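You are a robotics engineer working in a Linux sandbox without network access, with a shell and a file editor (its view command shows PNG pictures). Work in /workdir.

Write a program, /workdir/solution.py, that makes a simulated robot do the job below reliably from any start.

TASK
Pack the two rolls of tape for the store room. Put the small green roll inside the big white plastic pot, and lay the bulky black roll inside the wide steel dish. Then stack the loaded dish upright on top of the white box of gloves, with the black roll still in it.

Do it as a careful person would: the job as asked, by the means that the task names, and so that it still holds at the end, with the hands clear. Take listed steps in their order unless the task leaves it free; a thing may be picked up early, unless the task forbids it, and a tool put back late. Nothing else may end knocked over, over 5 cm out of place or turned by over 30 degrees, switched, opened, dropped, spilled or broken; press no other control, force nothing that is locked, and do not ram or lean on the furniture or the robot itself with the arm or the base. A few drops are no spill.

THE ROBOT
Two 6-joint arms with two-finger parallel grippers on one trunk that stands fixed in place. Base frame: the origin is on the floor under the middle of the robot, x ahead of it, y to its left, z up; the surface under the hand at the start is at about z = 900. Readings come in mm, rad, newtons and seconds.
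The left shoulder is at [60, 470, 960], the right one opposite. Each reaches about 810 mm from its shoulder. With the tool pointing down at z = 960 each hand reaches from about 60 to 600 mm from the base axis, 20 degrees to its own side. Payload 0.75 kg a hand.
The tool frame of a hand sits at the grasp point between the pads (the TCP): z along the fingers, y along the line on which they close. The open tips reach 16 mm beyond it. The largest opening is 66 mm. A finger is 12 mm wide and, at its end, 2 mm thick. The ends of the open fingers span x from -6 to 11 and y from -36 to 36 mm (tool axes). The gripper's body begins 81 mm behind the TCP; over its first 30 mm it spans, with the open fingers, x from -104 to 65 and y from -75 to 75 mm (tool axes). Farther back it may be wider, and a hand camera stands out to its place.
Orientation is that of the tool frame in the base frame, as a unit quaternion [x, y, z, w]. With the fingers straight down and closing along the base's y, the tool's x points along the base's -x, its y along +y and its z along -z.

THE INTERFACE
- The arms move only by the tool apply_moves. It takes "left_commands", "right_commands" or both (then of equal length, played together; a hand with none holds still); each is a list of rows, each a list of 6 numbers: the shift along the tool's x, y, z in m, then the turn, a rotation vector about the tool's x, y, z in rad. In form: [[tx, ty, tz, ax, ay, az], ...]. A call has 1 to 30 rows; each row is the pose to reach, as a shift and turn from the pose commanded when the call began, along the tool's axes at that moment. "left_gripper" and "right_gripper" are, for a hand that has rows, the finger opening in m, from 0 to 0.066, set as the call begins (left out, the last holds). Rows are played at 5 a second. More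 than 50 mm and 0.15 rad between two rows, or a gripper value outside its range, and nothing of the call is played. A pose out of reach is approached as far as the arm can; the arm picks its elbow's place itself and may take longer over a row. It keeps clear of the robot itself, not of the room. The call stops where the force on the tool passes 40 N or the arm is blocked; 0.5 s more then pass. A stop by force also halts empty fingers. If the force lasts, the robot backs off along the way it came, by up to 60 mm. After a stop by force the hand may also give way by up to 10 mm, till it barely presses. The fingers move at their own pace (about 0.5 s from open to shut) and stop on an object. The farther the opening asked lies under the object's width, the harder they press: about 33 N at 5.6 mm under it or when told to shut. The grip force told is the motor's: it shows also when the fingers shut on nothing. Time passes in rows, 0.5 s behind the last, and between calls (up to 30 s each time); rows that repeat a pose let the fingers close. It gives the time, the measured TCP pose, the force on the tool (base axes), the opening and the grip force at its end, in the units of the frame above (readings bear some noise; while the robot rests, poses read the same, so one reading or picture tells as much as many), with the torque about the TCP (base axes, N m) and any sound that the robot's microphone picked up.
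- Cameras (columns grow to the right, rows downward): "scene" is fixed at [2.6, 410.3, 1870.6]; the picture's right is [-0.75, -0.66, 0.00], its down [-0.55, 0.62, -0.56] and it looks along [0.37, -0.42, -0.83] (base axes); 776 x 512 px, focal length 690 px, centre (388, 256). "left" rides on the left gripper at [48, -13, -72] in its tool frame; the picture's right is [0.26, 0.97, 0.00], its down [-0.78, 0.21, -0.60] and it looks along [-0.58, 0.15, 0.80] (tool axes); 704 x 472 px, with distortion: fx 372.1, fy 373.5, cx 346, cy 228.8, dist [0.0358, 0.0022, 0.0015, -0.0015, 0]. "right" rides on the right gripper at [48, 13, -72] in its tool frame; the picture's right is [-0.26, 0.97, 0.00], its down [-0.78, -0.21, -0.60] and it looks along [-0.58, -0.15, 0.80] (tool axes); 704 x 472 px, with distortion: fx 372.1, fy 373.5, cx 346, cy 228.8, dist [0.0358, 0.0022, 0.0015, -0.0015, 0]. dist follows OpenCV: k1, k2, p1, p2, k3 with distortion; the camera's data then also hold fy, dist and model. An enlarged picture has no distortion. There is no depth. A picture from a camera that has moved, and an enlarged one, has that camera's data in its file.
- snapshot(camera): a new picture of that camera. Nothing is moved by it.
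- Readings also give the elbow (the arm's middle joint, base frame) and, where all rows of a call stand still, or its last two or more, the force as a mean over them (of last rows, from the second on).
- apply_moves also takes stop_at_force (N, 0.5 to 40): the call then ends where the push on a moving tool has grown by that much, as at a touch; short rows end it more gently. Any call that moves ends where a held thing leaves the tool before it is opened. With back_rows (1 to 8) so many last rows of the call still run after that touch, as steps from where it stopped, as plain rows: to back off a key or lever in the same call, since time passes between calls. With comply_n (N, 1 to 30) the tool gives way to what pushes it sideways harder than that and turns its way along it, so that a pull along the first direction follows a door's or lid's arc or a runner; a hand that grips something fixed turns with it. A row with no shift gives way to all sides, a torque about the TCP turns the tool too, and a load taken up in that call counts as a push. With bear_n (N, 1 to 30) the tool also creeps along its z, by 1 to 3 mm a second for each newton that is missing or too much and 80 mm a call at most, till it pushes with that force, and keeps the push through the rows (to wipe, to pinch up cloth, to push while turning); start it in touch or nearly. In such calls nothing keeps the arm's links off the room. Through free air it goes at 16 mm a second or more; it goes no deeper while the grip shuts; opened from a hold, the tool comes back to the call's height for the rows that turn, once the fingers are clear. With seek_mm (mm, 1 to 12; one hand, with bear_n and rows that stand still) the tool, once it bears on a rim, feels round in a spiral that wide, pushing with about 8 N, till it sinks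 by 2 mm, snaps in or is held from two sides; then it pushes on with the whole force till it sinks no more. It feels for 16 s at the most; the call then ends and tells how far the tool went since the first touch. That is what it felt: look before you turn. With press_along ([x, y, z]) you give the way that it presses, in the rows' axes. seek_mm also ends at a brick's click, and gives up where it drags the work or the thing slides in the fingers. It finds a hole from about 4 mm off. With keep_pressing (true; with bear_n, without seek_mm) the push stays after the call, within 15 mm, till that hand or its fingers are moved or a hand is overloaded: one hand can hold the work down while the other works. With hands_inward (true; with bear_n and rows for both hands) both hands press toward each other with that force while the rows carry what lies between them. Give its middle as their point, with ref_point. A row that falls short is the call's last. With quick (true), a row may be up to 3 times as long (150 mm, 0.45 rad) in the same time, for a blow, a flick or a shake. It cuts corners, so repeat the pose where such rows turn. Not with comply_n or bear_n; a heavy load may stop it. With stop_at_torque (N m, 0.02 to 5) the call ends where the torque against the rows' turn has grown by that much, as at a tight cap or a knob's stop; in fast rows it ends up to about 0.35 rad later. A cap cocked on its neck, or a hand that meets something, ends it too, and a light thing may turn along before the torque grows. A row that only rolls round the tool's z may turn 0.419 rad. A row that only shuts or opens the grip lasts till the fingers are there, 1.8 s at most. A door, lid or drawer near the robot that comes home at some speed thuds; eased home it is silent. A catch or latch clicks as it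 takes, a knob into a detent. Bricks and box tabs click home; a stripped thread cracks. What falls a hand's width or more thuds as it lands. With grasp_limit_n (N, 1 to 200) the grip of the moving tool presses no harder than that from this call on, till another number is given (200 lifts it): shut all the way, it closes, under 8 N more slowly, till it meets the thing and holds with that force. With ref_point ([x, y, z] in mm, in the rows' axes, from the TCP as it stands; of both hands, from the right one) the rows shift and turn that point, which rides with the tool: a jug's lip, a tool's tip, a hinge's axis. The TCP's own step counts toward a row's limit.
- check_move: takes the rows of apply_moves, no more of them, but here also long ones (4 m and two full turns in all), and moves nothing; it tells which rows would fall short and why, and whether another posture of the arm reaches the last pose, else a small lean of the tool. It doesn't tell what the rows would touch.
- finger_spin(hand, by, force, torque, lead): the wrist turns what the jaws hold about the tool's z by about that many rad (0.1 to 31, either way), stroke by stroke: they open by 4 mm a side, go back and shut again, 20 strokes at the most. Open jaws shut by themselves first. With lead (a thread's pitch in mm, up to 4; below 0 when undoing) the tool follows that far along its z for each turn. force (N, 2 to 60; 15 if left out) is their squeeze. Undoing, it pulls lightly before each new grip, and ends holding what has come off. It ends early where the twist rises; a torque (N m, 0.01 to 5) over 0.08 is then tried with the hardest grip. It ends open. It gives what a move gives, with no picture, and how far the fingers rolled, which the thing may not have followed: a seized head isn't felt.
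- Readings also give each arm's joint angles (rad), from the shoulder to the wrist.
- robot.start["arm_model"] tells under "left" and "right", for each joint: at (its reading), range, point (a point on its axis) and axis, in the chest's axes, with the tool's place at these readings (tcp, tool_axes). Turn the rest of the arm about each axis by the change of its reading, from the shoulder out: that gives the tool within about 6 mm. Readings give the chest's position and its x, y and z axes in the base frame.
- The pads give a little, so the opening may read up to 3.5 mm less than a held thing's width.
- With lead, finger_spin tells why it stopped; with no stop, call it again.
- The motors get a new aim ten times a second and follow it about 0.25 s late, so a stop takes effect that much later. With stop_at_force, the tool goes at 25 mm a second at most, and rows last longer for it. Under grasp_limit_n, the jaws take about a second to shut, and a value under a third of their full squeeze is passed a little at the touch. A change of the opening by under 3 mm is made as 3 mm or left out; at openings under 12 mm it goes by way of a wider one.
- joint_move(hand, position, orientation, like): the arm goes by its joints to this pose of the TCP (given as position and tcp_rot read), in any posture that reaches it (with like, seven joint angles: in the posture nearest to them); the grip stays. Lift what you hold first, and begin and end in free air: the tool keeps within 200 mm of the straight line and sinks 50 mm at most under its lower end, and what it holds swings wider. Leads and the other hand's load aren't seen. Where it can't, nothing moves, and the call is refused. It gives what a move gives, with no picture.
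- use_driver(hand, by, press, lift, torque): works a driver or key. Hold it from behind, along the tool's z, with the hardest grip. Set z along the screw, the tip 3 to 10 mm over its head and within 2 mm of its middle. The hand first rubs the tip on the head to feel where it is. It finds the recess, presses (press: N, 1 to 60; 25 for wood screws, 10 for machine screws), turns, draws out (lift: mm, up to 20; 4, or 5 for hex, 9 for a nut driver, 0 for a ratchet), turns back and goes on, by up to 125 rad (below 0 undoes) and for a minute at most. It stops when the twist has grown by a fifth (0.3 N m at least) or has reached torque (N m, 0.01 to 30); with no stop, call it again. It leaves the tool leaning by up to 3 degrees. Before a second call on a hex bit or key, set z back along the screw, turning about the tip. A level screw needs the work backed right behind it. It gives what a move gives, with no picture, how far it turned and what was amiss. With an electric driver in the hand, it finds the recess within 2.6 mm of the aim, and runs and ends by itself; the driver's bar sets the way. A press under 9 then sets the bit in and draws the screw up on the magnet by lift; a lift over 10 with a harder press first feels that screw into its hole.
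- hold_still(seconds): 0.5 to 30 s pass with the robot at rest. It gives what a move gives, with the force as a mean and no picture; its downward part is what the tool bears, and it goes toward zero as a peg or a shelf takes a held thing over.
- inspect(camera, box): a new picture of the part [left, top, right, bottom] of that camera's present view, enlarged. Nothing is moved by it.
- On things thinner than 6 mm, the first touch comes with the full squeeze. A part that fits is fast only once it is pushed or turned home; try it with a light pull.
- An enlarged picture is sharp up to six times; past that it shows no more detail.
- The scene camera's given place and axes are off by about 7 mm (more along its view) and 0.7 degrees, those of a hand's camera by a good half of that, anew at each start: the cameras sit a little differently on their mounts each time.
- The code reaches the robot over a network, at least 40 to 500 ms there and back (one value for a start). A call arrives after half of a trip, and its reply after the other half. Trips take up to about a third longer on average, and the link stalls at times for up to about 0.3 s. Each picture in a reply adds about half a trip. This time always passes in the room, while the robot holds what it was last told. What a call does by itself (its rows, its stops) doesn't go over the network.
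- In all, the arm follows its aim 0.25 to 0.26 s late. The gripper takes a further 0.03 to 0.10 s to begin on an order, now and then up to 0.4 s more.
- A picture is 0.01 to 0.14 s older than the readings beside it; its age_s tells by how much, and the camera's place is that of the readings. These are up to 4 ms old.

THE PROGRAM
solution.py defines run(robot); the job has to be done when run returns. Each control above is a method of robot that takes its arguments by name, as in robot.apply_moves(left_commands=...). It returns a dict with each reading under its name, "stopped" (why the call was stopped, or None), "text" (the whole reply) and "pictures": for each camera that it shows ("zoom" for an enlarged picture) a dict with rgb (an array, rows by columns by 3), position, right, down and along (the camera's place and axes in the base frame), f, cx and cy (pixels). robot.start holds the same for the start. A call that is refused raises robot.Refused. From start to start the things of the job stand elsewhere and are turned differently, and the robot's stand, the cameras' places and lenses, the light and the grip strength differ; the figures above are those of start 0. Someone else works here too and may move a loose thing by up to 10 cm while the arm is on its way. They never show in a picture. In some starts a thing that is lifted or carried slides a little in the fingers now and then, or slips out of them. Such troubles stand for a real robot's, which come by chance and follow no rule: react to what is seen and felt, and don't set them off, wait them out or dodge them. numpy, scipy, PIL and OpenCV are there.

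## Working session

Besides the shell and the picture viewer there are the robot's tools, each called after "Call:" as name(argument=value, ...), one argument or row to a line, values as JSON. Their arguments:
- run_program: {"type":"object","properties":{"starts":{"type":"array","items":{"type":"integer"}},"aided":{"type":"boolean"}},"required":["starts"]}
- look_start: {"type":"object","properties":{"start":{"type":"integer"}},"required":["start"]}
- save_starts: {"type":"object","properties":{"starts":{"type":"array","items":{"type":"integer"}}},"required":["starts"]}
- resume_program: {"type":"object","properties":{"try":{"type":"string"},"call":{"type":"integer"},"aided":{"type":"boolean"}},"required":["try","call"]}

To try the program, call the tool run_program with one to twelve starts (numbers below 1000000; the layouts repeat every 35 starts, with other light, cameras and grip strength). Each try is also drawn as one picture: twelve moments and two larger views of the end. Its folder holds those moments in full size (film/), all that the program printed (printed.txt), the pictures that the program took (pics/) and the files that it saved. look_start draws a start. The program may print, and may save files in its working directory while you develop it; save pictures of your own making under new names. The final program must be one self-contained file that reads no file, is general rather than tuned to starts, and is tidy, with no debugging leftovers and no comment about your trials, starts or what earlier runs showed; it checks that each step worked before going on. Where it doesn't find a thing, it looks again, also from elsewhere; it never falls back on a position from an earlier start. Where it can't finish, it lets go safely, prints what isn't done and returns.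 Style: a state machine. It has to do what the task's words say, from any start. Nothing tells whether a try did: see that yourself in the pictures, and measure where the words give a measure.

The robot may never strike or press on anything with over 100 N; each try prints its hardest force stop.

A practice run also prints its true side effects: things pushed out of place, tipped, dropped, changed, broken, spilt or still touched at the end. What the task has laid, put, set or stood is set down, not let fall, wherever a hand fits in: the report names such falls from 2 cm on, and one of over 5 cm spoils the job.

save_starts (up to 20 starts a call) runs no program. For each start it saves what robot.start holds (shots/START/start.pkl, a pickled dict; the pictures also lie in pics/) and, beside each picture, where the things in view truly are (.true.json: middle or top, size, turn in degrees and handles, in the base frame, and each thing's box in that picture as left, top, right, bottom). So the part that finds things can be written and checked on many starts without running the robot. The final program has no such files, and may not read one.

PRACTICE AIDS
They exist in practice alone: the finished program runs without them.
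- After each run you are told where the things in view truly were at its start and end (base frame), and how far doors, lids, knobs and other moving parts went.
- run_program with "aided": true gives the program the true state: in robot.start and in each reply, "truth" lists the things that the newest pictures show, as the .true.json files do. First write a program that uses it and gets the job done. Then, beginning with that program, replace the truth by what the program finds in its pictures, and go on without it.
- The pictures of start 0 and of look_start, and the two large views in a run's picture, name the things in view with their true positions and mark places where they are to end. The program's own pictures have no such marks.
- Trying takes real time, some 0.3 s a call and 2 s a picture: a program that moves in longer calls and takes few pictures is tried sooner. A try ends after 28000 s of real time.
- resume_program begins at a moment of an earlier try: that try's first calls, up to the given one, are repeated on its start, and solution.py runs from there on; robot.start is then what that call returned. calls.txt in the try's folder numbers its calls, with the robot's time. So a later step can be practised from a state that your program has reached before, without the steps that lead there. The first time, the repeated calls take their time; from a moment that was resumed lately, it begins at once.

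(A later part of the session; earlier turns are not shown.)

Call:
run_program(
  starts=[7000,7001,7002,7004,8758,7010,7011,7012,7013,7015,7017,7018],
)

```text
start 7000: the program ran to its end; ended at 250 s after 159 calls; force stops 0; side effects: none; picture: runs/054_start7000/film.png
truly, at the start (base frame, mm): insulating tape middle [630.0, 272.0, 909.0], turned -135.0 degrees; waste water pot middle [354.0, 149.0, 965.0], turned 116.0 degrees; duct tape middle [311.0, -222.0, 924.0], turned -86.0 degrees; parts dish top [390.0, -30.0, 914.0], turned -90.0 degrees; steel parts dish middle [390.0, -30.0, 921.0], turned -90.0 degrees; box of nitrile gloves middle [540.0, 70.0, 933.0], turned -90.0 degrees; coarse filter middle [565.0, -455.0, 950.0], turned -99.0 degrees; beaker middle [550.0, 400.0, 947.0], turned -90.0 degrees; absolute filter middle [545.0, -360.0, 950.0], turned -86.0 degrees; salt pot middle [570.0, 510.0, 930.0], turned -90.0 degrees; weighing dish middle [530.0, 615.0, 912.0], turned -90.0 degrees; clogged filter middle [570.0, -270.0, 950.0], turned -77.0 degrees; flask of salt water middle [690.0, 390.0, 972.0], turned -90.0 degrees; memory card middle [530.0, -180.0, 902.0], turned -78.0 degrees
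truly, at the end (base frame, mm): insulating tape middle [362.0, 157.0, 913.0], turned -172.0 degrees; waste water pot middle [351.0, 146.0, 965.0], turned 114.0 degrees; duct tape middle [532.0, 81.0, 1004.0], turned -109.0 degrees; parts dish top [529.0, 83.0, 980.0], turned -128.0 degrees; steel parts dish middle [529.0, 83.0, 987.0], turned -128.0 degrees; box of nitrile gloves middle [537.0, 74.0, 933.0], turned -90.0 degrees; coarse filter middle [565.0, -455.0, 950.0], turned -99.0 degrees; beaker middle [550.0, 400.0, 947.0], turned -90.0 degrees; absolute filter middle [545.0, -360.0, 950.0], turned -86.0 degrees; salt pot middle [570.0, 510.0, 930.0], turned -90.0 degrees; weighing dish middle [530.0, 615.0, 912.0], turned -90.0 degrees; clogged filter middle [570.0, -270.0, 950.0], turned -77.0 degrees
truly, parts that move: cleaner spray trigger turns from 0 (shut) to 20 (open) degrees: -0 at the start, -0 to -0 on the way, -0 at the end; generator head turns from 0 (shut) to 100 (open) degrees: -0 at the start, -0 to -0 on the way, -0 at the end; generator switch turns from -12 (shut) to 12 (open) degrees: -12 at the start, -12 to -12 on the way, -12 at the end; top drawer slides from 0 (shut) to 475 (open) mm: 0 at the start, 0 to 0 on the way, 0 at the end; fan switch turns from -12 (shut) to 12 (open) degrees: -12 at the start, -12 to -12 on the way, -12 at the end; fan speed dial turns from -120 (shut) to 120 (open) degrees: -120 at the start, -120 to -120 on the way, -120 at the end; second drawer slides from 0 (shut) to 475 (open) mm: 0 at the start, 0 to 0 on the way, 0 at the end
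All done.

start 7001: the program ran to its end; ended at 221 s after 155 calls; force stops 0; side effects: none; picture: runs/054_start7001/film.png
truly, at the start (base frame, mm): insulating tape middle [596.0, 307.0, 909.0], turned 6.0 degrees; waste water pot middle [446.0, 262.0, 965.0], turned -7.0 degrees; duct tape middle [297.0, -221.0, 924.0], turned -43.0 degrees; parts dish top [361.0, -14.0, 914.0], turned 124.0 degrees; steel parts dish middle [361.0, -14.0, 921.0], turned 124.0 degrees; box of nitrile gloves middle [540.0, 70.0, 933.0], turned -90.0 degrees; coarse filter middle [565.0, -455.0, 950.0], turned -99.0 degrees; beaker middle [550.0, 400.0, 947.0], turned -90.0 degrees; absolute filter middle [545.0, -360.0, 950.0], turned -86.0 degrees; salt pot middle [570.0, 510.0, 930.0], turned -90.0 degrees; weighing dish middle [530.0, 615.0, 912.0], turned -90.0 degrees; clogged filter middle [570.0, -270.0, 950.0], turned -77.0 degrees; flask of salt water middle [690.0, 390.0, 972.0], turned -90.0 degrees; memory card middle [530.0, -180.0, 902.0], turned -78.0 degrees
truly, at the end (base frame, mm): insulating tape middle [448.0, 276.0, 913.0], turned 5.0 degrees; waste water pot middle [446.0, 262.0, 965.0], turned -7.0 degrees; duct tape middle [538.0, 75.0, 1004.0], turned -10.0 degrees; parts dish top [537.0, 73.0, 980.0], turned 138.0 degrees; steel parts dish middle [537.0, 73.0, 987.0], turned 138.0 degrees; box of nitrile gloves middle [539.0, 71.0, 933.0], turned -90.0 degrees; coarse filter middle [565.0, -455.0, 950.0], turned -99.0 degrees; beaker middle [550.0, 400.0, 947.0], turned -90.0 degrees; absolute filter middle [545.0, -360.0, 950.0], turned -86.0 degrees; salt pot middle [570.0, 510.0, 930.0], turned -90.0 degrees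; weighing dish middle [530.0, 615.0, 912.0], turned -90.0 degrees; clogged filter middle [570.0, -270.0, 950.0], turned -77.0 degrees
truly, parts that move: cleaner spray trigger turns from 0 (shut) to 20 (open) degrees: -0 at the start, -0 to -0 on the way, -0 at the end; generator head turns from 0 (shut) to 100 (open) degrees: -0 at the start, -0 to -0 on the way, -0 at the end; generator switch turns from -12 (shut) to 12 (open) degrees: -12 at the start, -12 to -12 on the way, -12 at the end; top drawer slides from 0 (shut) to 475 (open) mm: 0 at the start, 0 to 0 on the way, 0 at the end; fan switch turns from -12 (shut) to 12 (open) degrees: -12 at the start, -12 to -12 on the way, -12 at the end; fan speed dial turns from -120 (shut) to 120 (open) degrees: -120 at the start, -120 to -120 on the way, -120 at the end; second drawer slides from 0 (shut) to 475 (open) mm: 0 at the start, 0 to 0 on the way, 0 at the end
All done.

start 7002: the program ran to its end; ended at 238 s after 147 calls; force stops 0; side effects: none; picture: runs/054_start7002/film.png
truly, at the start (base frame, mm): insulating tape middle [435.0, 306.0, 909.0], turned 162.0 degrees; waste water pot middle [289.0, 227.0, 965.0], turned 8.0 degrees; duct tape middle [315.0, -313.0, 924.0], turned -7.0 degrees; parts dish top [311.0, -38.0, 914.0], turned -32.0 degrees; steel parts dish middle [311.0, -38.0, 921.0], turned -32.0 degrees; box of nitrile gloves middle [540.0, 70.0, 933.0], turned -90.0 degrees; coarse filter middle [565.0, -455.0, 950.0], turned -99.0 degrees; absolute filter middle [545.0, -360.0, 950.0], turned -86.0 degrees; beaker middle [550.0, 400.0, 947.0], turned -90.0 degrees; salt pot middle [570.0, 510.0, 930.0], turned -90.0 degrees; weighing dish middle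 [530.0, 615.0, 912.0], turned -90.0 degrees; clogged filter middle [570.0, -270.0, 950.0], turned -77.0 degrees; memory card middle [530.0, -180.0, 902.0], turned -78.0 degrees; flask of salt water middle [690.0, 390.0, 972.0], turned -90.0 degrees
truly, at the end (base frame, mm): waste water pot middle [289.0, 227.0, 965.0], turned 8.0 degrees; duct tape middle [535.0, 83.0, 1004.0], turned 61.0 degrees; parts dish top [531.0, 82.0, 980.0], turned 6.0 degrees; steel parts dish middle [531.0, 82.0, 987.0], turned 6.0 degrees; box of nitrile gloves middle [536.0, 74.0, 933.0], turned -90.0 degrees; beaker middle [550.0, 400.0, 947.0], turned -90.0 degrees; salt pot middle [570.0, 510.0, 930.0], turned -90.0 degrees; weighing dish middle [530.0, 615.0, 912.0], turned -90.0 degrees; coarse filter middle [565.0, -455.0, 950.0], turned -99.0 degrees
truly, parts that move: generator switch turns from -12 (shut) to 12 (open) degrees: -12 at the start, -12 to -12 on the way, -12 at the end; generator head turns from 0 (shut) to 100 (open) degrees: -0 at the start, -0 to -0 on the way, -0 at the end; cleaner spray trigger turns from 0 (shut) to 20 (open) degrees: -0 at the start, -0 to -0 on the way, -0 at the end; fan speed dial turns from -120 (shut) to 120 (open) degrees: -120 at the start, -120 to -120 on the way, -120 at the end; top drawer slides from 0 (shut) to 475 (open) mm: 0 at the start, 0 to 0 on the way, 0 at the end; second drawer slides from 0 (shut) to 475 (open) mm: 0 at the start, 0 to 0 on the way, 0 at the end; fan switch turns from -12 (shut) to 12 (open) degrees: -12 at the start, -12 to -12 on the way, -12 at the end
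All done.

start 7004: the program ran to its end; ended at 232 s after 152 calls; force stops 0; side effects: none; picture: runs/054_start7004/film.png
truly, at the start (base frame, mm): insulating tape middle [609.0, 161.0, 909.0], turned -177.0 degrees; waste water pot middle [354.0, 132.0, 965.0], turned -168.0 degrees; duct tape middle [333.0, -289.0, 924.0], turned -162.0 degrees; parts dish top [367.0, -104.0, 914.0], turned 93.0 degrees; steel parts dish middle [367.0, -104.0, 921.0], turned 93.0 degrees; box of nitrile gloves middle [540.0, -30.0, 933.0], turned -90.0 degrees; absolute filter middle [545.0, -460.0, 950.0], turned -86.0 degrees; weighing dish middle [530.0, 515.0, 912.0], turned -90.0 degrees; coarse filter middle [565.0, -555.0, 950.0], turned -99.0 degrees; clogged filter middle [570.0, -370.0, 950.0], turned -77.0 degrees; salt pot middle [570.0, 410.0, 930.0], turned -90.0 degrees; beaker middle [550.0, 300.0, 947.0], turned -90.0 degrees; spare jar middle [430.0, 750.0, 939.0], turned -90.0 degrees; memory card middle [530.0, -280.0, 902.0], turned -78.0 degrees; stirring spoon middle [590.0, 660.0, 907.0], turned -83.0 degrees
truly, at the end (base frame, mm): insulating tape middle [368.0, 144.0, 913.0], turned 173.0 degrees; waste water pot middle [354.0, 132.0, 965.0], turned -168.0 degrees; duct tape middle [541.0, -32.0, 1004.0], turned -171.0 degrees; parts dish top [539.0, -36.0, 980.0], turned 71.0 degrees; steel parts dish middle [539.0, -36.0, 987.0], turned 71.0 degrees; box of nitrile gloves middle [540.0, -31.0, 933.0], turned -90.0 degrees; absolute filter middle [545.0, -460.0, 950.0], turned -86.0 degrees; weighing dish middle [530.0, 515.0, 912.0], turned -90.0 degrees; coarse filter middle [565.0, -555.0, 950.0], turned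 -99.0 degrees; clogged filter middle [570.0, -370.0, 950.0], turned -77.0 degrees; salt pot middle [570.0, 410.0, 930.0], turned -90.0 degrees; beaker middle [550.0, 300.0, 947.0], turned -90.0 degrees; memory card middle [530.0, -280.0, 902.0], turned -78.0 degrees; stirring spoon middle [590.0, 660.0, 907.0], turned -83.0 degrees
truly, parts that move: cleaner spray trigger turns from 0 (shut) to 20 (open) degrees: -0 at the start, -0 to -0 on the way, -0 at the end; generator switch turns from -12 (shut) to 12 (open) degrees: -12 at the start, -12 to -12 on the way, -12 at the end; generator head turns from 0 (shut) to 100 (open) degrees: -0 at the start, -0 to -0 on the way, -0 at the end; top drawer slides from 0 (shut) to 475 (open) mm: 0 at the start, 0 to 0 on the way, 0 at the end; fan switch turns from -12 (shut) to 12 (open) degrees: -12 at the start, -12 to -12 on the way, -12 at the end; second drawer slides from 0 (shut) to 475 (open) mm: 0 at the start, 0 to 0 on the way, 0 at the end; fan speed dial turns from -120 (shut) to 120 (open) degrees: -120 at the start, -120 to -120 on the way, -120 at the end
All done.

start 8758: the program ran to its end; ended at 264 s after 152 calls; force stops 0; side effects: none; picture: runs/054_start8758/film.png
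truly, at the start (base frame, mm): insulating tape middle [613.0, 255.0, 909.0], turned 115.0 degrees; waste water pot middle [391.0, 271.0, 965.0], turned 44.0 degrees; duct tape middle [377.0, -301.0, 924.0], turned -14.0 degrees; parts dish top [416.0, 56.0, 914.0], turned 176.0 degrees; steel parts dish middle [416.0, 56.0, 921.0], turned 176.0 degrees; box of nitrile gloves middle [640.0, 70.0, 933.0], turned -90.0 degrees; absolute filter middle [645.0, -360.0, 950.0], turned -86.0 degrees; beaker middle [650.0, 400.0, 947.0], turned -90.0 degrees; coarse filter middle [665.0, -455.0, 950.0], turned -99.0 degrees; weighing dish middle [630.0, 615.0, 912.0], turned -90.0 degrees; salt pot middle [670.0, 510.0, 930.0], turned -90.0 degrees
truly, at the end (base frame, mm): insulating tape middle [395.0, 281.0, 913.0], turned 108.0 degrees; waste water pot middle [384.0, 270.0, 965.0], turned 44.0 degrees; duct tape middle [626.0, 89.0, 1004.0], turned 1.0 degrees; parts dish top [626.0, 92.0, 980.0], turned 161.0 degrees; steel parts dish middle [626.0, 92.0, 987.0], turned 161.0 degrees; box of nitrile gloves middle [639.0, 71.0, 933.0], turned -90.0 degrees; absolute filter middle [645.0, -360.0, 950.0], turned -86.0 degrees; coarse filter middle [665.0, -455.0, 950.0], turned -99.0 degrees
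truly, parts that move: generator switch turns from -12 (shut) to 12 (open) degrees: -12 at the start, -12 to -12 on the way, -12 at the end; generator head turns from 0 (shut) to 100 (open) degrees: -0 at the start, -0 to -0 on the way, -0 at the end; top drawer slides from 0 (shut) to 475 (open) mm: 0 at the start, 0 to 0 on the way, 0 at the end; second drawer slides from 0 (shut) to 475 (open) mm: 0 at the start, 0 to 0 on the way, 0 at the end; fan switch turns from -12 (shut) to 12 (open) degrees: -12 at the start, -12 to -12 on the way, -12 at the end; fan speed dial turns from -120 (shut) to 120 (open) degrees: -120 at the start, -120 to -120 on the way, -120 at the end
All done.

start 7010: the program ran to its end; ended at 239 s after 154 calls; force stops 0; side effects: none; picture: runs/054_start7010/film.png
truly, at the start (base frame, mm): insulating tape middle [586.0, 192.0, 909.0], turned -44.0 degrees; waste water pot middle [312.0, 84.0, 965.0], turned -107.0 degrees; duct tape middle [359.0, -366.0, 924.0], turned -62.0 degrees; parts dish top [333.0, -105.0, 914.0], turned -167.0 degrees; steel parts dish middle [333.0, -105.0, 921.0], turned -167.0 degrees; box of nitrile gloves middle [532.0, 17.0, 933.0], turned 88.0 degrees; absolute filter middle [545.0, -460.0, 950.0], turned -86.0 degrees; weighing dish middle [530.0, 515.0, 912.0], turned -90.0 degrees; coarse filter middle [565.0, -555.0, 950.0], turned -99.0 degrees; clogged filter middle [570.0, -370.0, 950.0], turned -77.0 degrees; salt pot middle [570.0, 410.0, 930.0], turned -90.0 degrees; beaker middle [550.0, 300.0, 947.0], turned -90.0 degrees; spare jar middle [430.0, 750.0, 939.0], turned -90.0 degrees; memory card middle [530.0, -280.0, 902.0], turned -78.0 degrees;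 stirring spoon middle [590.0, 660.0, 907.0], turned -83.0 degrees
truly, at the end (base frame, mm): insulating tape middle [331.0, 90.0, 913.0], turned -78.0 degrees; waste water pot middle [312.0, 86.0, 965.0], turned -107.0 degrees; duct tape middle [522.0, 1.0, 1004.0], turned -43.0 degrees; parts dish top [519.0, 3.0, 980.0], turned -179.0 degrees; steel parts dish middle [519.0, 3.0, 987.0], turned -179.0 degrees; box of nitrile gloves middle [532.0, 17.0, 933.0], turned 88.0 degrees; absolute filter middle [545.0, -460.0, 950.0], turned -86.0 degrees; weighing dish middle [530.0, 515.0, 912.0], turned -90.0 degrees; coarse filter middle [565.0, -555.0, 950.0], turned -99.0 degrees; clogged filter middle [570.0, -370.0, 950.0], turned -77.0 degrees; salt pot middle [570.0, 410.0, 930.0], turned -90.0 degrees; beaker middle [547.0, 301.0, 947.0], turned -90.0 degrees; spare jar middle [430.0, 750.0, 939.0], turned -90.0 degrees; memory card middle [530.0, -280.0, 902.0], turned -78.0 degrees; stirring spoon middle [590.0, 660.0, 907.0], turned -83.0 degrees
truly, parts that move: lab balance tare button slides from 0 (shut) to 2 (open) mm: -0 at the start, -0 to -0 on the way, -0 at the end; generator head turns from 0 (shut) to 100 (open) degrees: -0 at the start, -0 to -0 on the way, -0 at the end; generator switch turns from -12 (shut) to 12 (open) degrees: -12 at the start, -12 to -12 on the way, -12 at the end; fan speed dial turns from -120 (shut) to 120 (open) degrees: -120 at the start, -120 to -120 on the way, -120 at the end; fan switch turns from -12 (shut) to 12 (open) degrees: -12 at the start, -12 to -12 on the way, -12 at the end
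All done.

start 7011: the program ran to its end; ended at 726 s after 325 calls; force stops 0; side effects: duct tape is still touched; parts dish was dropped, not set down; steel parts dish was let fall 8 cm into its place; picture: runs/054_start7011/film.png
truly, at the start (base frame, mm): insulating tape middle [432.0, 294.0, 909.0], turned -88.0 degrees; waste water pot middle [289.0, 177.0, 965.0], turned -149.0 degrees; duct tape middle [352.0, -286.0, 924.0], turned 92.0 degrees; parts dish top [303.0, -61.0, 914.0], turned -155.0 degrees; steel parts dish middle [303.0, -61.0, 921.0], turned -155.0 degrees; box of nitrile gloves middle [529.0, 56.0, 933.0], turned 92.0 degrees; absolute filter middle [545.0, -410.0, 950.0], turned -86.0 degrees; coarse filter middle [565.0, -505.0, 950.0], turned -99.0 degrees; clogged filter middle [570.0, -320.0, 950.0], turned -77.0 degrees; memory card middle [530.0, -230.0, 902.0], turned -78.0 degrees
truly, at the end (base frame, mm): insulating tape middle [279.0, 194.0, 913.0], turned -113.0 degrees; waste water pot middle [280.0, 215.0, 965.0], turned -145.0 degrees; duct tape middle [21.0, -59.0, 857.0], turned -96.0 degrees; parts dish top [335.0, 51.0, 914.0], turned -178.0 degrees; steel parts dish middle [335.0, 51.0, 921.0], turned -178.0 degrees; box of nitrile gloves middle [531.0, 57.0, 933.0], turned 92.0 degrees; absolute filter middle [545.0, -410.0, 950.0], turned -86.0 degrees; coarse filter middle [565.0, -505.0, 950.0], turned -99.0 degrees; beaker middle [550.0, 350.0, 947.0], turned -90.0 degrees; weighing dish middle [530.0, 565.0, 912.0], turned -90.0 degrees; salt pot middle [570.0, 460.0, 930.0], turned -90.0 degrees; clogged filter middle [570.0, -320.0, 950.0], turned -77.0 degrees; memory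 card middle [530.0, -230.0, 902.0], turned -78.0 degrees; spare jar middle [430.0, 800.0, 939.0], turned -90.0 degrees; stirring spoon middle [590.0, 710.0, 907.0], turned -83.0 degrees
truly, parts that move: cleaner spray trigger turns from 0 (shut) to 20 (open) degrees: -0 at the start, -0 to -0 on the way, -0 at the end; lab balance tare button slides from 0 (shut) to 2 (open) mm: -0 at the start, -0 to -0 on the way, -0 at the end; generator switch turns from -12 (shut) to 12 (open) degrees: -12 at the start, -12 to -12 on the way, -12 at the end; fan speed dial turns from -120 (shut) to 120 (open) degrees: -120 at the start, -120 to -120 on the way, -120 at the end; fan switch turns from -12 (shut) to 12 (open) degrees: -12 at the start, -12 to -12 on the way, -12 at the end; generator head turns from 0 (shut) to 100 (open) degrees: -0 at the start, -0 to -0 on the way, -0 at the end; top drawer slides from 0 (shut) to 475 (open) mm: 0 at the start, 0 to 0 on the way, 0 at the end
While stacking the loaded dish on the box of gloves: the left arm was stopped: stopped in row 24 (left hand): the held thing left the tool; the commanded pose is now the measured one.
While stacking the loaded dish on the box of gloves: the left hand does not see the dish where it was.
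While stacking the loaded dish on the box of gloves: the left arm was stopped: stopped in row 10 (left hand): the held thing left the tool; the commanded pose is now the measured one.
While stacking the loaded dish on the box of gloves: the left hand does not see the dish where it was.
While laying the black roll inside the dish: a thing is nowhere to be seen.
While laying the black roll inside the dish: a thing is nowhere to be seen.
While laying the black roll inside the dish: a thing is nowhere to be seen.
Not done: laying the black roll inside the dish; stacking the loaded dish on the box of gloves.

start 7012: the program ran to its end; ended at 270 s after 158 calls; force stops 0; side effects: none; picture: runs/054_start7012/film.png
truly, at the start (base frame, mm): insulating tape middle [532.0, 198.0, 909.0], turned 94.0 degrees; waste water pot middle [354.0, 190.0, 965.0], turned -149.0 degrees; duct tape middle [402.0, -264.0, 924.0], turned -85.0 degrees; parts dish top [405.0, -67.0, 914.0], turned -166.0 degrees; steel parts dish middle [405.0, -67.0, 921.0], turned -166.0 degrees; box of nitrile gloves middle [590.0, 20.0, 933.0], turned -90.0 degrees; absolute filter middle [595.0, -410.0, 950.0], turned -86.0 degrees; coarse filter middle [615.0, -505.0, 950.0], turned -99.0 degrees; weighing dish middle [580.0, 565.0, 912.0], turned -90.0 degrees; beaker middle [600.0, 350.0, 947.0], turned -90.0 degrees; salt pot middle [620.0, 460.0, 930.0], turned -90.0 degrees; clogged filter middle [620.0, -320.0, 950.0], turned -77.0 degrees; spare jar middle [480.0, 800.0, 939.0], turned -90.0 degrees
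truly, at the end (base frame, mm): insulating tape middle [364.0, 186.0, 913.0], turned 67.0 degrees; waste water pot middle [351.0, 194.0, 965.0], turned -147.0 degrees; duct tape middle [585.0, 30.0, 1004.0], turned -51.0 degrees; parts dish top [582.0, 32.0, 980.0], turned -145.0 degrees; steel parts dish middle [582.0, 32.0, 987.0], turned -145.0 degrees; box of nitrile gloves middle [590.0, 20.0, 933.0], turned -90.0 degrees; absolute filter middle [595.0, -410.0, 950.0], turned -86.0 degrees; coarse filter middle [615.0, -505.0, 950.0], turned -99.0 degrees; weighing dish middle [580.0, 565.0, 912.0], turned -90.0 degrees; beaker middle [600.0, 350.0, 947.0], turned -90.0 degrees; salt pot middle [620.0, 460.0, 930.0], turned -90.0 degrees; clogged filter middle [620.0, -320.0, 950.0], turned -77.0 degrees
truly, parts that move: generator switch turns from -12 (shut) to 12 (open) degrees: -12 at the start, -12 to -12 on the way, -12 at the end; cleaner spray trigger turns from 0 (shut) to 20 (open) degrees: -0 at the start, -0 to -0 on the way, -0 at the end; generator head turns from 0 (shut) to 100 (open) degrees: -0 at the start, -0 to -0 on the way, -0 at the end; top drawer slides from 0 (shut) to 475 (open) mm: 0 at the start, 0 to 0 on the way, 0 at the end; fan speed dial turns from -120 (shut) to 120 (open) degrees: -120 at the start, -120 to -120 on the way, -120 at the end; second drawer slides from 0 (shut) to 475 (open) mm: 0 at the start, 0 to 0 on the way, 0 at the end; fan switch turns from -12 (shut) to 12 (open) degrees: -12 at the start, -12 to -12 on the way, -12 at the end
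While putting the green roll inside the pot: the green roll has moved under the hand.
All done.

start 7013: the program ran to its end; ended at 255 s after 157 calls; force stops 0; side effects: none; picture: runs/054_start7013/film.png
truly, at the start (base frame, mm): insulating tape middle [528.0, 178.0, 909.0], turned 162.0 degrees; waste water pot middle [346.0, 124.0, 965.0], turned 60.0 degrees; duct tape middle [293.0, -243.0, 924.0], turned 88.0 degrees; parts dish top [361.0, -70.0, 914.0], turned -111.0 degrees; steel parts dish middle [361.0, -70.0, 921.0], turned -111.0 degrees; box of nitrile gloves middle [540.0, -30.0, 933.0], turned -90.0 degrees; absolute filter middle [545.0, -460.0, 950.0], turned -86.0 degrees; weighing dish middle [530.0, 515.0, 912.0], turned -90.0 degrees; coarse filter middle [565.0, -555.0, 950.0], turned -99.0 degrees; clogged filter middle [570.0, -370.0, 950.0], turned -77.0 degrees; salt pot middle [570.0, 410.0, 930.0], turned -90.0 degrees; beaker middle [550.0, 300.0, 947.0], turned -90.0 degrees; spare jar middle [430.0, 750.0, 939.0], turned -90.0 degrees; memory card middle [530.0, -280.0, 902.0], turned -78.0 degrees; stirring spoon middle [590.0, 660.0, 907.0], turned -83.0 degrees
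truly, at the end (base frame, mm): insulating tape middle [358.0, 136.0, 913.0], turned 147.0 degrees; waste water pot middle [346.0, 124.0, 965.0], turned 60.0 degrees; duct tape middle [533.0, -32.0, 1004.0], turned 92.0 degrees; parts dish top [531.0, -33.0, 980.0], turned -125.0 degrees; steel parts dish middle [531.0, -33.0, 987.0], turned -125.0 degrees; box of nitrile gloves middle [538.0, -31.0, 933.0], turned -90.0 degrees; absolute filter middle [545.0, -460.0, 950.0], turned -86.0 degrees; coarse filter middle [565.0, -555.0, 950.0], turned -99.0 degrees; clogged filter middle [570.0, -370.0, 950.0], turned -77.0 degrees; memory card middle [530.0, -280.0, 902.0], turned -78.0 degrees
truly, parts that move: lab oven heat dial turns from 0 (shut) to 270 (open) degrees: 0 at the start, 0 to 0 on the way, 0 at the end; generator switch turns from -12 (shut) to 12 (open) degrees: -12 at the start, -12 to -12 on the way, -12 at the end; generator head turns from 0 (shut) to 100 (open) degrees: -0 at the start, -0 to -0 on the way, -0 at the end; top drawer slides from 0 (shut) to 475 (open) mm: 0 at the start, 0 to 0 on the way, 0 at the end; fan switch turns from -12 (shut) to 12 (open) degrees: -12 at the start, -12 to -12 on the way, -12 at the end; fan speed dial turns from -120 (shut) to 120 (open) degrees: -120 at the start, -120 to -120 on the way, -120 at the end; second drawer slides from 0 (shut) to 475 (open) mm: 0 at the start, 0 to 0 on the way, 0 at the end
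All done.

start 7015: the program ran to its end; ended at 247 s after 161 calls; force stops 0; side effects: none; picture: runs/054_start7015/film.png
truly, at the start (base frame, mm): insulating tape middle [437.0, 273.0, 909.0], turned -59.0 degrees; waste water pot middle [314.0, 119.0, 965.0], turned 76.0 degrees; duct tape middle [346.0, -345.0, 924.0], turned 160.0 degrees; parts dish top [313.0, -84.0, 914.0], turned 73.0 degrees; steel parts dish middle [313.0, -84.0, 921.0], turned 73.0 degrees; box of nitrile gloves middle [540.0, 20.0, 933.0], turned -90.0 degrees; absolute filter middle [545.0, -410.0, 950.0], turned -86.0 degrees; coarse filter middle [565.0, -505.0, 950.0], turned -99.0 degrees; weighing dish middle [530.0, 565.0, 912.0], turned -90.0 degrees; beaker middle [550.0, 350.0, 947.0], turned -90.0 degrees; salt pot middle [570.0, 460.0, 930.0], turned -90.0 degrees; clogged filter middle [570.0, -320.0, 950.0], turned -77.0 degrees; memory card middle [530.0, -230.0, 902.0], turned -78.0 degrees; spare jar middle [430.0, 800.0, 939.0], turned -90.0 degrees; stirring spoon middle [590.0, 710.0, 907.0], turned -83.0 degrees
truly, at the end (base frame, mm): insulating tape middle [311.0, 131.0, 913.0], turned -88.0 degrees; waste water pot middle [314.0, 119.0, 965.0], turned 76.0 degrees; duct tape middle [538.0, 15.0, 1004.0], turned -160.0 degrees; parts dish top [536.0, 13.0, 980.0], turned 84.0 degrees; steel parts dish middle [536.0, 13.0, 987.0], turned 84.0 degrees; box of nitrile gloves middle [541.0, 18.0, 933.0], turned -90.0 degrees; absolute filter middle [545.0, -410.0, 950.0], turned -86.0 degrees; coarse filter middle [565.0, -505.0, 950.0], turned -99.0 degrees; clogged filter middle [570.0, -320.0, 950.0], turned -77.0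 degrees; memory card middle [530.0, -230.0, 902.0], turned -78.0 degrees
truly, parts that move: cleaner spray trigger turns from 0 (shut) to 20 (open) degrees: -0 at the start, -0 to -0 on the way, -0 at the end; generator switch turns from -12 (shut) to 12 (open) degrees: -12 at the start, -12 to -12 on the way, -12 at the end; generator head turns from 0 (shut) to 100 (open) degrees: -0 at the start, -0 to -0 on the way, -0 at the end; top drawer slides from 0 (shut) to 475 (open) mm: 0 at the start, 0 to 0 on the way, 0 at the end; fan switch turns from -12 (shut) to 12 (open) degrees: -12 at the start, -12 to -12 on the way, -12 at the end; fan speed dial turns from -120 (shut) to 120 (open) degrees: -120 at the start, -120 to -120 on the way, -120 at the end; second drawer slides from 0 (shut) to 475 (open) mm: 0 at the start, 0 to 0 on the way, 0 at the end
All done.

start 7017: the program ran to its end; ended at 234 s after 151 calls; force stops 0; side effects: none; picture: runs/054_start7017/film.png
truly, at the start (base frame, mm): insulating tape middle [609.0, 269.0, 909.0], turned 137.0 degrees; waste water pot middle [444.0, 296.0, 965.0], turned 101.0 degrees; duct tape middle [399.0, -287.0, 924.0], turned -123.0 degrees; parts dish top [357.0, -63.0, 914.0], turned 37.0 degrees; steel parts dish middle [357.0, -63.0, 921.0], turned 37.0 degrees; box of nitrile gloves middle [590.0, 70.0, 933.0], turned -90.0 degrees; coarse filter middle [615.0, -455.0, 950.0], turned -99.0 degrees; absolute filter middle [595.0, -360.0, 950.0], turned -86.0 degrees; beaker middle [600.0, 400.0, 947.0], turned -90.0 degrees; salt pot middle [620.0, 510.0, 930.0], turned -90.0 degrees; weighing dish middle [580.0, 615.0, 912.0], turned -90.0 degrees; clogged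 filter middle [620.0, -270.0, 950.0], turned -77.0 degrees
truly, at the end (base frame, mm): insulating tape middle [440.0, 310.0, 913.0], turned 135.0 degrees; waste water pot middle [444.0, 296.0, 965.0], turned 101.0 degrees; duct tape middle [585.0, 77.0, 1004.0], turned -64.0 degrees; parts dish top [585.0, 76.0, 980.0], turned 68.0 degrees; steel parts dish middle [585.0, 76.0, 987.0], turned 68.0 degrees; box of nitrile gloves middle [590.0, 71.0, 933.0], turned -90.0 degrees; coarse filter middle [615.0, -455.0, 950.0], turned -99.0 degrees; absolute filter middle [595.0, -360.0, 950.0], turned -86.0 degrees; beaker middle [600.0, 400.0, 947.0], turned -90.0 degrees; salt pot middle [620.0, 510.0, 930.0], turned -90.0 degrees; weighing dish middle [580.0, 615.0, 912.0], turned -90.0 degrees; clogged filter middle [620.0, -270.0, 950.0], turned -77.0 degrees
truly, parts that move: generator switch turns from -12 (shut) to 12 (open) degrees: -12 at the start, -12 to -12 on the way, -12 at the end; generator head turns from 0 (shut) to 100 (open) degrees: -0 at the start, -0 to -0 on the way, -0 at the end; cleaner spray trigger turns from 0 (shut) to 20 (open) degrees: -0 at the start, -0 to -0 on the way, -0 at the end; top drawer slides from 0 (shut) to 475 (open) mm: 0 at the start, 0 to 0 on the way, 0 at the end; fan speed dial turns from -120 (shut) to 120 (open) degrees: -120 at the start, -120 to -120 on the way, -120 at the end; second drawer slides from 0 (shut) to 475 (open) mm: 0 at the start, 0 to 0 on the way, 0 at the end; fan switch turns from -12 (shut) to 12 (open) degrees: -12 at the start, -12 to -12 on the way, -12 at the end
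All done.

start 7018: the program ran to its end; ended at 346 s after 192 calls; force stops 0; side effects: none; picture: runs/054_start7018/film.png
truly, at the start (base frame, mm): insulating tape middle [575.0, 187.0, 909.0], turned 6.0 degrees; waste water pot middle [416.0, 174.0, 965.0], turned -117.0 degrees; duct tape middle [437.0, -277.0, 924.0], turned -151.0 degrees; parts dish top [337.0, -93.0, 914.0], turned -176.0 degrees; steel parts dish middle [337.0, -93.0, 921.0], turned -176.0 degrees; box of nitrile gloves middle [590.0, 20.0, 933.0], turned -90.0 degrees; absolute filter middle [595.0, -410.0, 950.0], turned -86.0 degrees; coarse filter middle [615.0, -505.0, 950.0], turned -99.0 degrees; weighing dish middle [580.0, 565.0, 912.0], turned -90.0 degrees; beaker middle [600.0, 350.0, 947.0], turned -90.0 degrees; salt pot middle [620.0, 460.0, 930.0], turned -90.0 degrees; clogged filter middle [620.0, -320.0, 950.0], turned -77.0 degrees; spare jar middle [480.0, 800.0, 939.0], turned -90.0 degrees; memory card middle [580.0, -230.0, 902.0], turned -78.0 degrees
truly, at the end (base frame, mm): insulating tape middle [417.0, 164.0, 913.0], turned -1.0 degrees; waste water pot middle [417.0, 179.0, 965.0], turned -114.0 degrees; duct tape middle [587.0, 36.0, 1004.0], turned -58.0 degrees; steel parts dish middle [585.0, 36.0, 987.0], turned -116.0 degrees; box of nitrile gloves middle [590.0, 20.0, 933.0], turned -90.0 degrees; absolute filter middle [595.0, -410.0, 950.0], turned -86.0 degrees; coarse filter middle [615.0, -505.0, 950.0], turned -99.0 degrees; clogged filter middle [620.0, -320.0, 950.0], turned -77.0 degrees; weighing dish middle [580.0, 565.0, 912.0], turned -90.0 degrees
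truly, parts that move: generator switch turns from -12 (shut) to 12 (open) degrees: -12 at the start, -12 to -12 on the way, -12 at the end; generator head turns from 0 (shut) to 100 (open) degrees: -0 at the start, -0 to -0 on the way, -0 at the end; lab balance tare button slides from 0 (shut) to 2 (open) mm: -0 at the start, -0 to -0 on the way, -0 at the end; top drawer slides from 0 (shut) to 475 (open) mm: 0 at the start, 0 to 0 on the way, 0 at the end; fan switch turns from -12 (shut) to 12 (open) degrees: -12 at the start, -12 to -12 on the way, -12 at the end; fan speed dial turns from -120 (shut) to 120 (open) degrees: -120 at the start, -120 to -120 on the way, -120 at the end; second drawer slides from 0 (shut) to 475 (open) mm: 0 at the start, 0 to 0 on the way, 0 at the end
While putting the green roll inside the pot: the green roll is no longer under the hand.
All done.
```

```bash
cd /workdir && sed -n '/PREVIEW dish/,$p' runs/054_start7011/trace.txt | grep -v "zoom\|glass" | cut -c1-200 | head -75
```

```text
[99] t152 PREVIEW dish left 
   [101] hand box of gloves [527.8  53.7 899.6] tilt1.5 q0.90 o0.90 s0.75 near [535.7  48.7 900. ] 
   shift [11.2 -9.7  0. ]
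[102] t159 PICK dish left 
   plan 8 Stance(azimuth=150, side=-1, pitch=-24)
   [104] hand black roll [311.7 -68.9 914.3] tilt2.0 q0.99 o0.99 s1.00 near [307.1 -65.3 913.5] 
   [104] confirm dish [311.5 -67.  900.4] tilt2.0 q0.94 o0.94 s0.43 aim [312.1 -69.2 900.3] 8 
   plan 5 Stance(azimuth=120, side=-1, pitch=12)
   [108] hand black roll [305.5 -68.2 916.5] tilt0.7 q0.99 o0.99 s0.80 near [306.7 -65.9 912.5] 
   [108] confirm dish [304.9 -65.8 903.1] tilt0.6 q0.93 o0.93 s0.36 aim [305.  -66.2 902.5] 4 
   [114] last black roll [304.6 -67.4 915.4] tilt0.0 q1.00 o1.00 s0.62 d [-0.3  0.   0.1]
   feel False 961:8.3/4 952:-0.1/5 941:-0.5/5 935:-0.1/6 xy [-0.1  1.4]
   gap 2.9 grip 23 [265.4  -6.5 932.2]
   hold gap 2.9 [265.4  -7.  966.9]  
[122] t188 CARRY dish left Stance(azimuth=120, side=-1, pitch=12)
   glance [-12.5  21.7   0. ]
   STOP stopped in row 24 (left hand): the held thing left the tool; the commanded pose is now the measured one
While stacking the loaded dish on the box of gloves: the left arm was stopped: stopped in row 24 (left hand): the held thing left the tool; the commanded pose is now the measured one.
[125] t195 RECOVER dish left 
[126] t197 SURVEY dish left 
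   [129] search black roll none
   scene dish [398.9  83.3 900. ] tilt0.0 q0.99 o1.00 s0.64 
   scene pot [285.2 214.7 900. ] tilt0.0 q0.88 o0.88 s1.00 
[131] t204 PREVIEW dish left 
   [133] hand box of gloves [531.4  56.8 897.9] tilt3.3 q0.77 o0.77 s0.79 near [533.1  53.6 900.7] 
   shift [22.4 -9.6  0. ]
[134] t212 PICK dish left 
   plan 18 Stance(azimuth=75, side=1, pitch=0)
   [136] hand black roll None near [398.9  83.3 914. ] 
   [138] hand black roll [273.3  91.9 893.7] tilt2.8 q0.99 o0.99 s0.76 near [398.9  83.3 914. ] 
   [138] confirm dish [275.7  97.  879.8] tilt2.8 q0.35 o0.35 s0.52 aim [273.9  91.8 879.7] 8 
   [138] hand dish [277.   82.8 878.4] tilt1.3 q0.46 o0.46 s0.50 near [273.9  91.8 879.7] 
   [140] hand black roll [291.8 174.  918.8] tilt2.1 q0.14 o0.25 s0.36 near [398.9  83.3 914. ] 
While stacking the loaded dish on the box of gloves: the left hand does not see the dish where it was.
[140] t229 RECOVER dish left 
[141] t233 SURVEY dish left 
   scene black roll [273.8  96.9 900. ] tilt0.0 q0.82 o0.82 s0.96 
   scene dish [409.9  83.4 900. ] tilt0.0 q0.96 o0.98 s0.89 
[145] t236 PREVIEW black roll left 
   [147] hand dish [406.4  84.9 901.4] tilt2.1 q0.82 o0.82 s0.84 near [409.9  83.4 900. ] 
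   shift [11.8 -9.7  0. ]
[148] t244 PICK black roll left 
   plan 8 Stance(azimuth=255, side=-1, pitch=-12)
   [150] hand black roll [266.8  90.6 900.5] tilt2.0 q0.95 o0.95 s1.00 near [263.2  96.8 900. ] 
   plan 6 Stance(azimuth=210, side=-1, pitch=0)
   [154] hand black roll [260.6  96.8 899.5] tilt0.6 q0.98 o0.98 s0.77 near [262.   96.3 898.9] 
   [156] last black roll [261.7  96.1 899.4] tilt0.1 q0.99 o0.99 s0.78 d [ 0.4  0.  -0.1]
   feel False 966:0.3/4 957:-0.1/6 938:-0.4/6 931:0.1/7 xy [1.2 0.5]
   gap 19.2 grip 23 [223.2  69.9 931. ]
   hold gap 19.1 [222.3  69.1 965.5]  
[163] t269 CARRY black roll left Stance(azimuth=210, side=-1, pitch=0)
   [164] held [263.   94.9 934.7] tilt0.5 q0.60 o1.00 s0.21 turn 0.7 d [ 1.  -1.3  0.9]  
   glance [37.5 65.  30. ]
   hold gap 19.1 [ 386.6  135.7 1064.4]  
[167] t276 AIM black roll left 
   [168] held [ 433.8  146.3 1034.2] tilt7.4 q0.60 o1.00 s0.21 turn 0.9 d [ 0.5 -1.8  1.1]  
   [169] confirm dish [396.5  87.7 900.3] tilt0.6 q0.88 o0.88 s0.29 aim [399.3  83.3 900.6] 28 
   hold gap 19.1 [ 356.3   68.1 1020.2]  
   tip 4.6 0.0
[174] t284 SET_DOWN black roll left Stance(azimuth=195, side=-1, pitch=0)
   feel True 998:9.7/-0 988:1.3/2 978:-0.2/0 972:0.6/2 966:0.9/5 961:-0.6/4 957:-3.3/3 954:-1.4/1 951:-1.4/3 948:0.5/5 945:0.9/8 942:3.9/13 942:3.9/14 xy [-0.1 -0.2]
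   hold gap 18.1 [354.   67.5 945.5]  
   gap 28.2 grip 0 [354.1  67.4 945.4]
[189] t306 CHECK black roll left 
   [192] hand black roll [399.2  82.  912. ] tilt0.5 q0.99 o0.99 s1.00 near [399.3  83.3 914.6] 
   [192] confirm dish [397.1  85.4 898.2] tilt0.7 q0.88 o0.88 s0.49 aim [399.1  82.1 898. ] 8 
[192] t310 SURVEY black roll left 
   scene black roll [401.   79.2 912.7] tilt0.0 q0.93 o0.93 s1.00 
[194] t314 PREVIEW dish left 
   [196] hand box of gloves [531.3  58.1 897.4] tilt1.3 q0.93 o0.93 s0.69 near [533.6  53.7 900. ] 
   shift [13.9 -7.   0. ]
[197] t320 PICK dish left 
   plan 12 Stance(azimuth=210, side=-1, pitch=-24)
   [199] hand black roll [404.9  78.7 914.4] tilt1.5 q0.99 o0.99 s1.00 near [403.2  81.8 912.7] 
   [199] confirm dish [403.3  81.8 900.7] tilt1.3 q0.85 o0.85 s0.49 aim [405.2  78.5 900.4] 8 
```

View /workdir/runs/054_start7011/film.png

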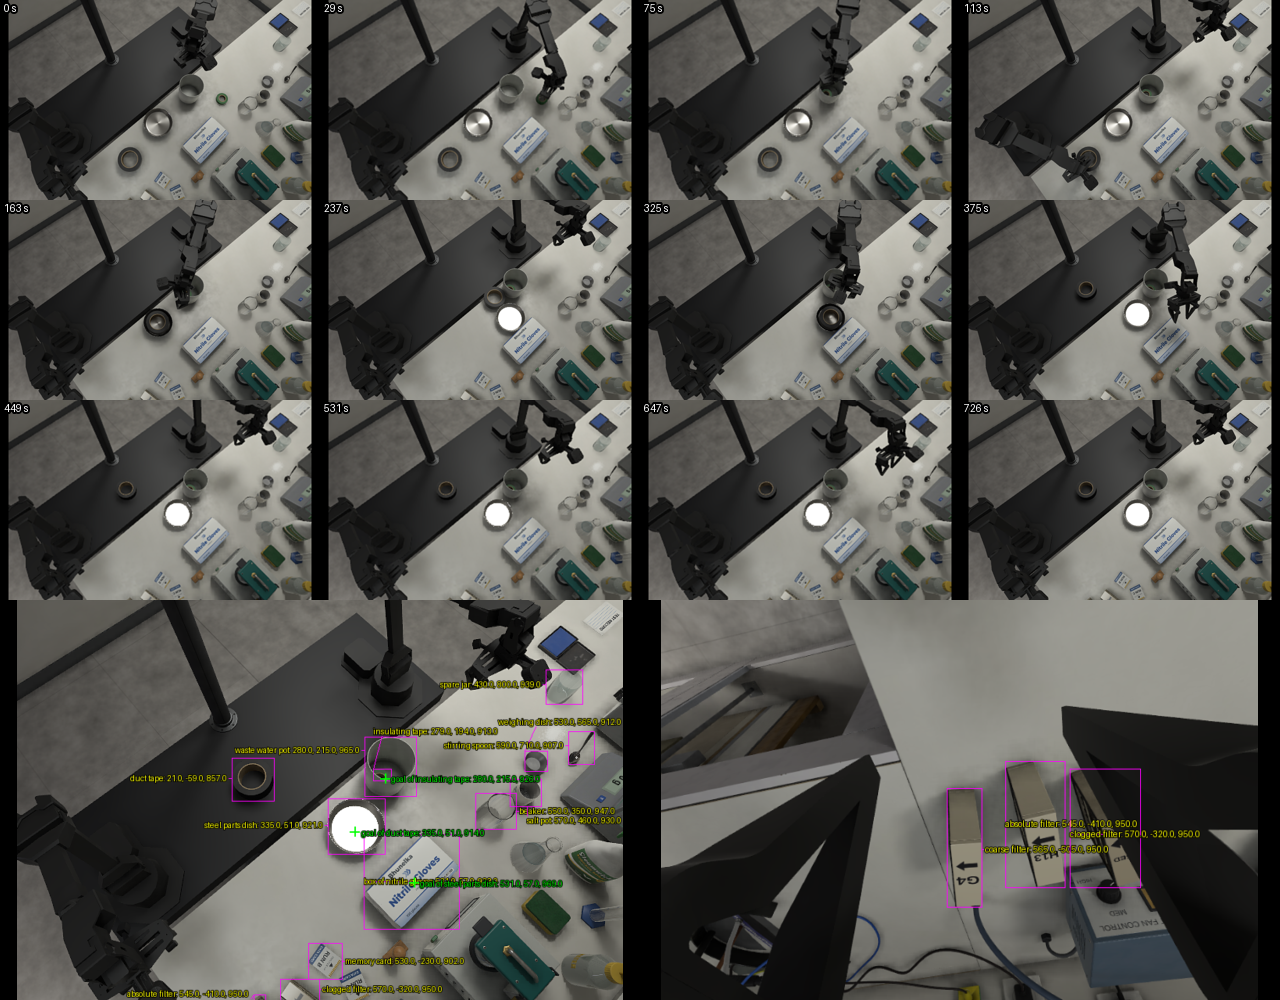

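```bash
cd /workdir && sed -n '/\[197\] t320/,$p' runs/054_start7011/trace.txt | grep -v "zoom\|glass" | cut -c1-200 | head -22; for d in runs/0{28,35,36,46,47,52,53,54}_*; do [ -f $d/trace.txt ] && echo -n "$(basename $d | sed 's/_start/:/') $(grep -B2 'CARRY dish' $d/trace.txt | grep -o 'gap [0-9.]* grip [0-9]*' | awk '{printf "%s/%s,",$2,$4}') $(grep 'While stacking' $d/trace.txt | grep -c 'left the tool\|slipped') | "; done | fold -w 200
```

```text
[197] t320 PICK dish left 
   plan 12 Stance(azimuth=210, side=-1, pitch=-24)
   [199] hand black roll [404.9  78.7 914.4] tilt1.5 q0.99 o0.99 s1.00 near [403.2  81.8 912.7] 
   [199] confirm dish [403.3  81.8 900.7] tilt1.3 q0.85 o0.85 s0.49 aim [405.2  78.5 900.4] 8 
   [201] search pot none
   plan 9 Stance(azimuth=210, side=-1, pitch=-12)
   [204] hand black roll [399.8  76.8 916.2] tilt1.0 q1.00 o1.00 s0.86 near [400.5  80.8 912.7] 
   [204] confirm dish [399.1  79.3 902.2] tilt1.0 q0.50 o0.50 s0.13 aim [397.9  79.9 902.2] 4 
   [210] last black roll [398.   77.3 916.5] tilt0.2 q0.91 o0.91 s0.76 d [-1.2 -0.6  0.2]
   feel False 962:2.9/2 954:2.6/2 943:6.8/5 936:6.2/4 xy [-0.4  0. ]
   gap 3.1 grip 22 [336.4  42.3 935.1]
   hold gap 3.8 [334.7  41.5 968.4]  
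[220] t353 CARRY dish left Stance(azimuth=210, side=-1, pitch=-12)
   glance [52.5 90.9 30. ]
   STOP stopped in row 10 (left hand): the held thing left the tool; the commanded pose is now the measured one
While stacking the loaded dish on the box of gloves: the left arm was stopped: stopped in row 10 (left hand): the held thing left the tool; the commanded pose is now the measured one.
[223] t356 RECOVER dish left 
[224] t359 SURVEY dish left 
   [226] search black roll none
   scene dish [341.3  52.9 900. ] tilt0.0 q0.90 o0.98 s0.65 
[227] t362 PREVIEW dish left 
   [230] hand box of gloves [527.5  60.4 896. ] tilt4.0 q0.85 o0.85 s0.88 near [535.7  56.3 899.5] 
028:4202 2.5/33, 0 | 028:4203 2.4/33, 0 | 028:4204 3.1/22, 0 | 028:4206 2.5/33, 0 | 028:4207 2.4/33, 0 | 028:4208 2.2/33, 0 | 028:4211 2.9/29, 0 | 028:4214 2.6/24, 0 | 028:4226 4.3/33, 0 | 028:4227 4.
6/33, 0 | 028:4229 5.1/23,3.4/23, 1 | 028:4230 2.4/33, 0 | 035:4200 3.8/33, 0 | 035:4201 3.1/31, 0 | 035:4205 3.0/28, 0 | 035:4209 2.3/30, 0 | 035:4210 2.6/26, 0 | 035:4212 3.8/22,2.4/22,2.4/22, 2 | 0
35:4213 2.6/26, 0 | 035:4215 4.8/20, 0 | 035:4216 5.3/32, 0 | 035:4217 2.5/33, 0 | 035:4218 2.5/33, 0 | 035:4219 2.7/26, 0 | 036:4220 3.3/33, 0 | 036:4221 5.1/32, 0 | 036:4222 4.2/33, 0 | 036:4223 4.4
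/33, 0 | 036:4224 3.0/33,2.5/33, 1 | 036:4225 2.7/33, 0 | 036:4228 2.8/33, 0 | 036:4231 3.7/33, 0 | 036:4232 2.4/33, 0 | 036:4233 2.8/22, 0 | 036:4234 3.6/23, 0 | 036:7008 4.8/25, 0 | 046:20015  0 | 0
46:20018 2.3/33, 0 | 046:20022 2.9/33, 0 | 046:20027 3.9/26, 0 | 046:20034 2.6/32, 0 | 046:20037 2.6/26, 0 | 047:20015 3.4/33, 0 | 047:20027 3.2/26, 0 | 047:20046 5.3/33, 0 | 047:20049 3.1/32, 0 | 047
:20050 2.7/22, 0 | 047:20062 2.6/33, 0 | 047:20080 3.9/33, 0 | 047:20089 2.3/32, 0 | 047:20102 6.1/26, 0 | 047:20116 3.0/33, 0 | 052:20006 5.1/27, 0 | 052:20010 3.0/21, 0 | 052:20019 4.4/23, 0 | 052:2
0023 2.3/32,2.3/34, 1 | 052:20026 3.0/33, 0 | 052:20029 3.1/33, 0 | 052:20042 4.3/21, 0 | 052:20048 3.1/32, 0 | 052:20060 2.8/33, 0 | 052:20069 2.8/33, 0 | 053:20023 2.7/33, 0 | 053:20027 3.2/26, 0 | 
053:20071 5.3/23, 0 | 053:20077 3.8/26, 0 | 053:20081 4.2/34, 0 | 053:20085 4.0/33, 0 | 053:20086 2.8/29, 0 | 053:20087 2.8/20, 0 | 053:20113 4.4/32, 0 | 053:20114 3.1/26, 0 | 054:7000 4.1/24, 0 | 054
:7001 3.4/30, 0 | 054:7002 2.5/33, 0 | 054:7004 3.1/31, 0 | 054:7010 3.2/26, 0 | 054:7011 2.9/23,3.1/22, 2 | 054:7012 2.4/26, 0 | 054:7013 2.7/22, 0 | 054:7015 5.2/33, 0 | 054:7017 2.7/32, 0 | 054:701
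8 2.3/33, 0 | 054:8758 4.9/33, 0 | 
```

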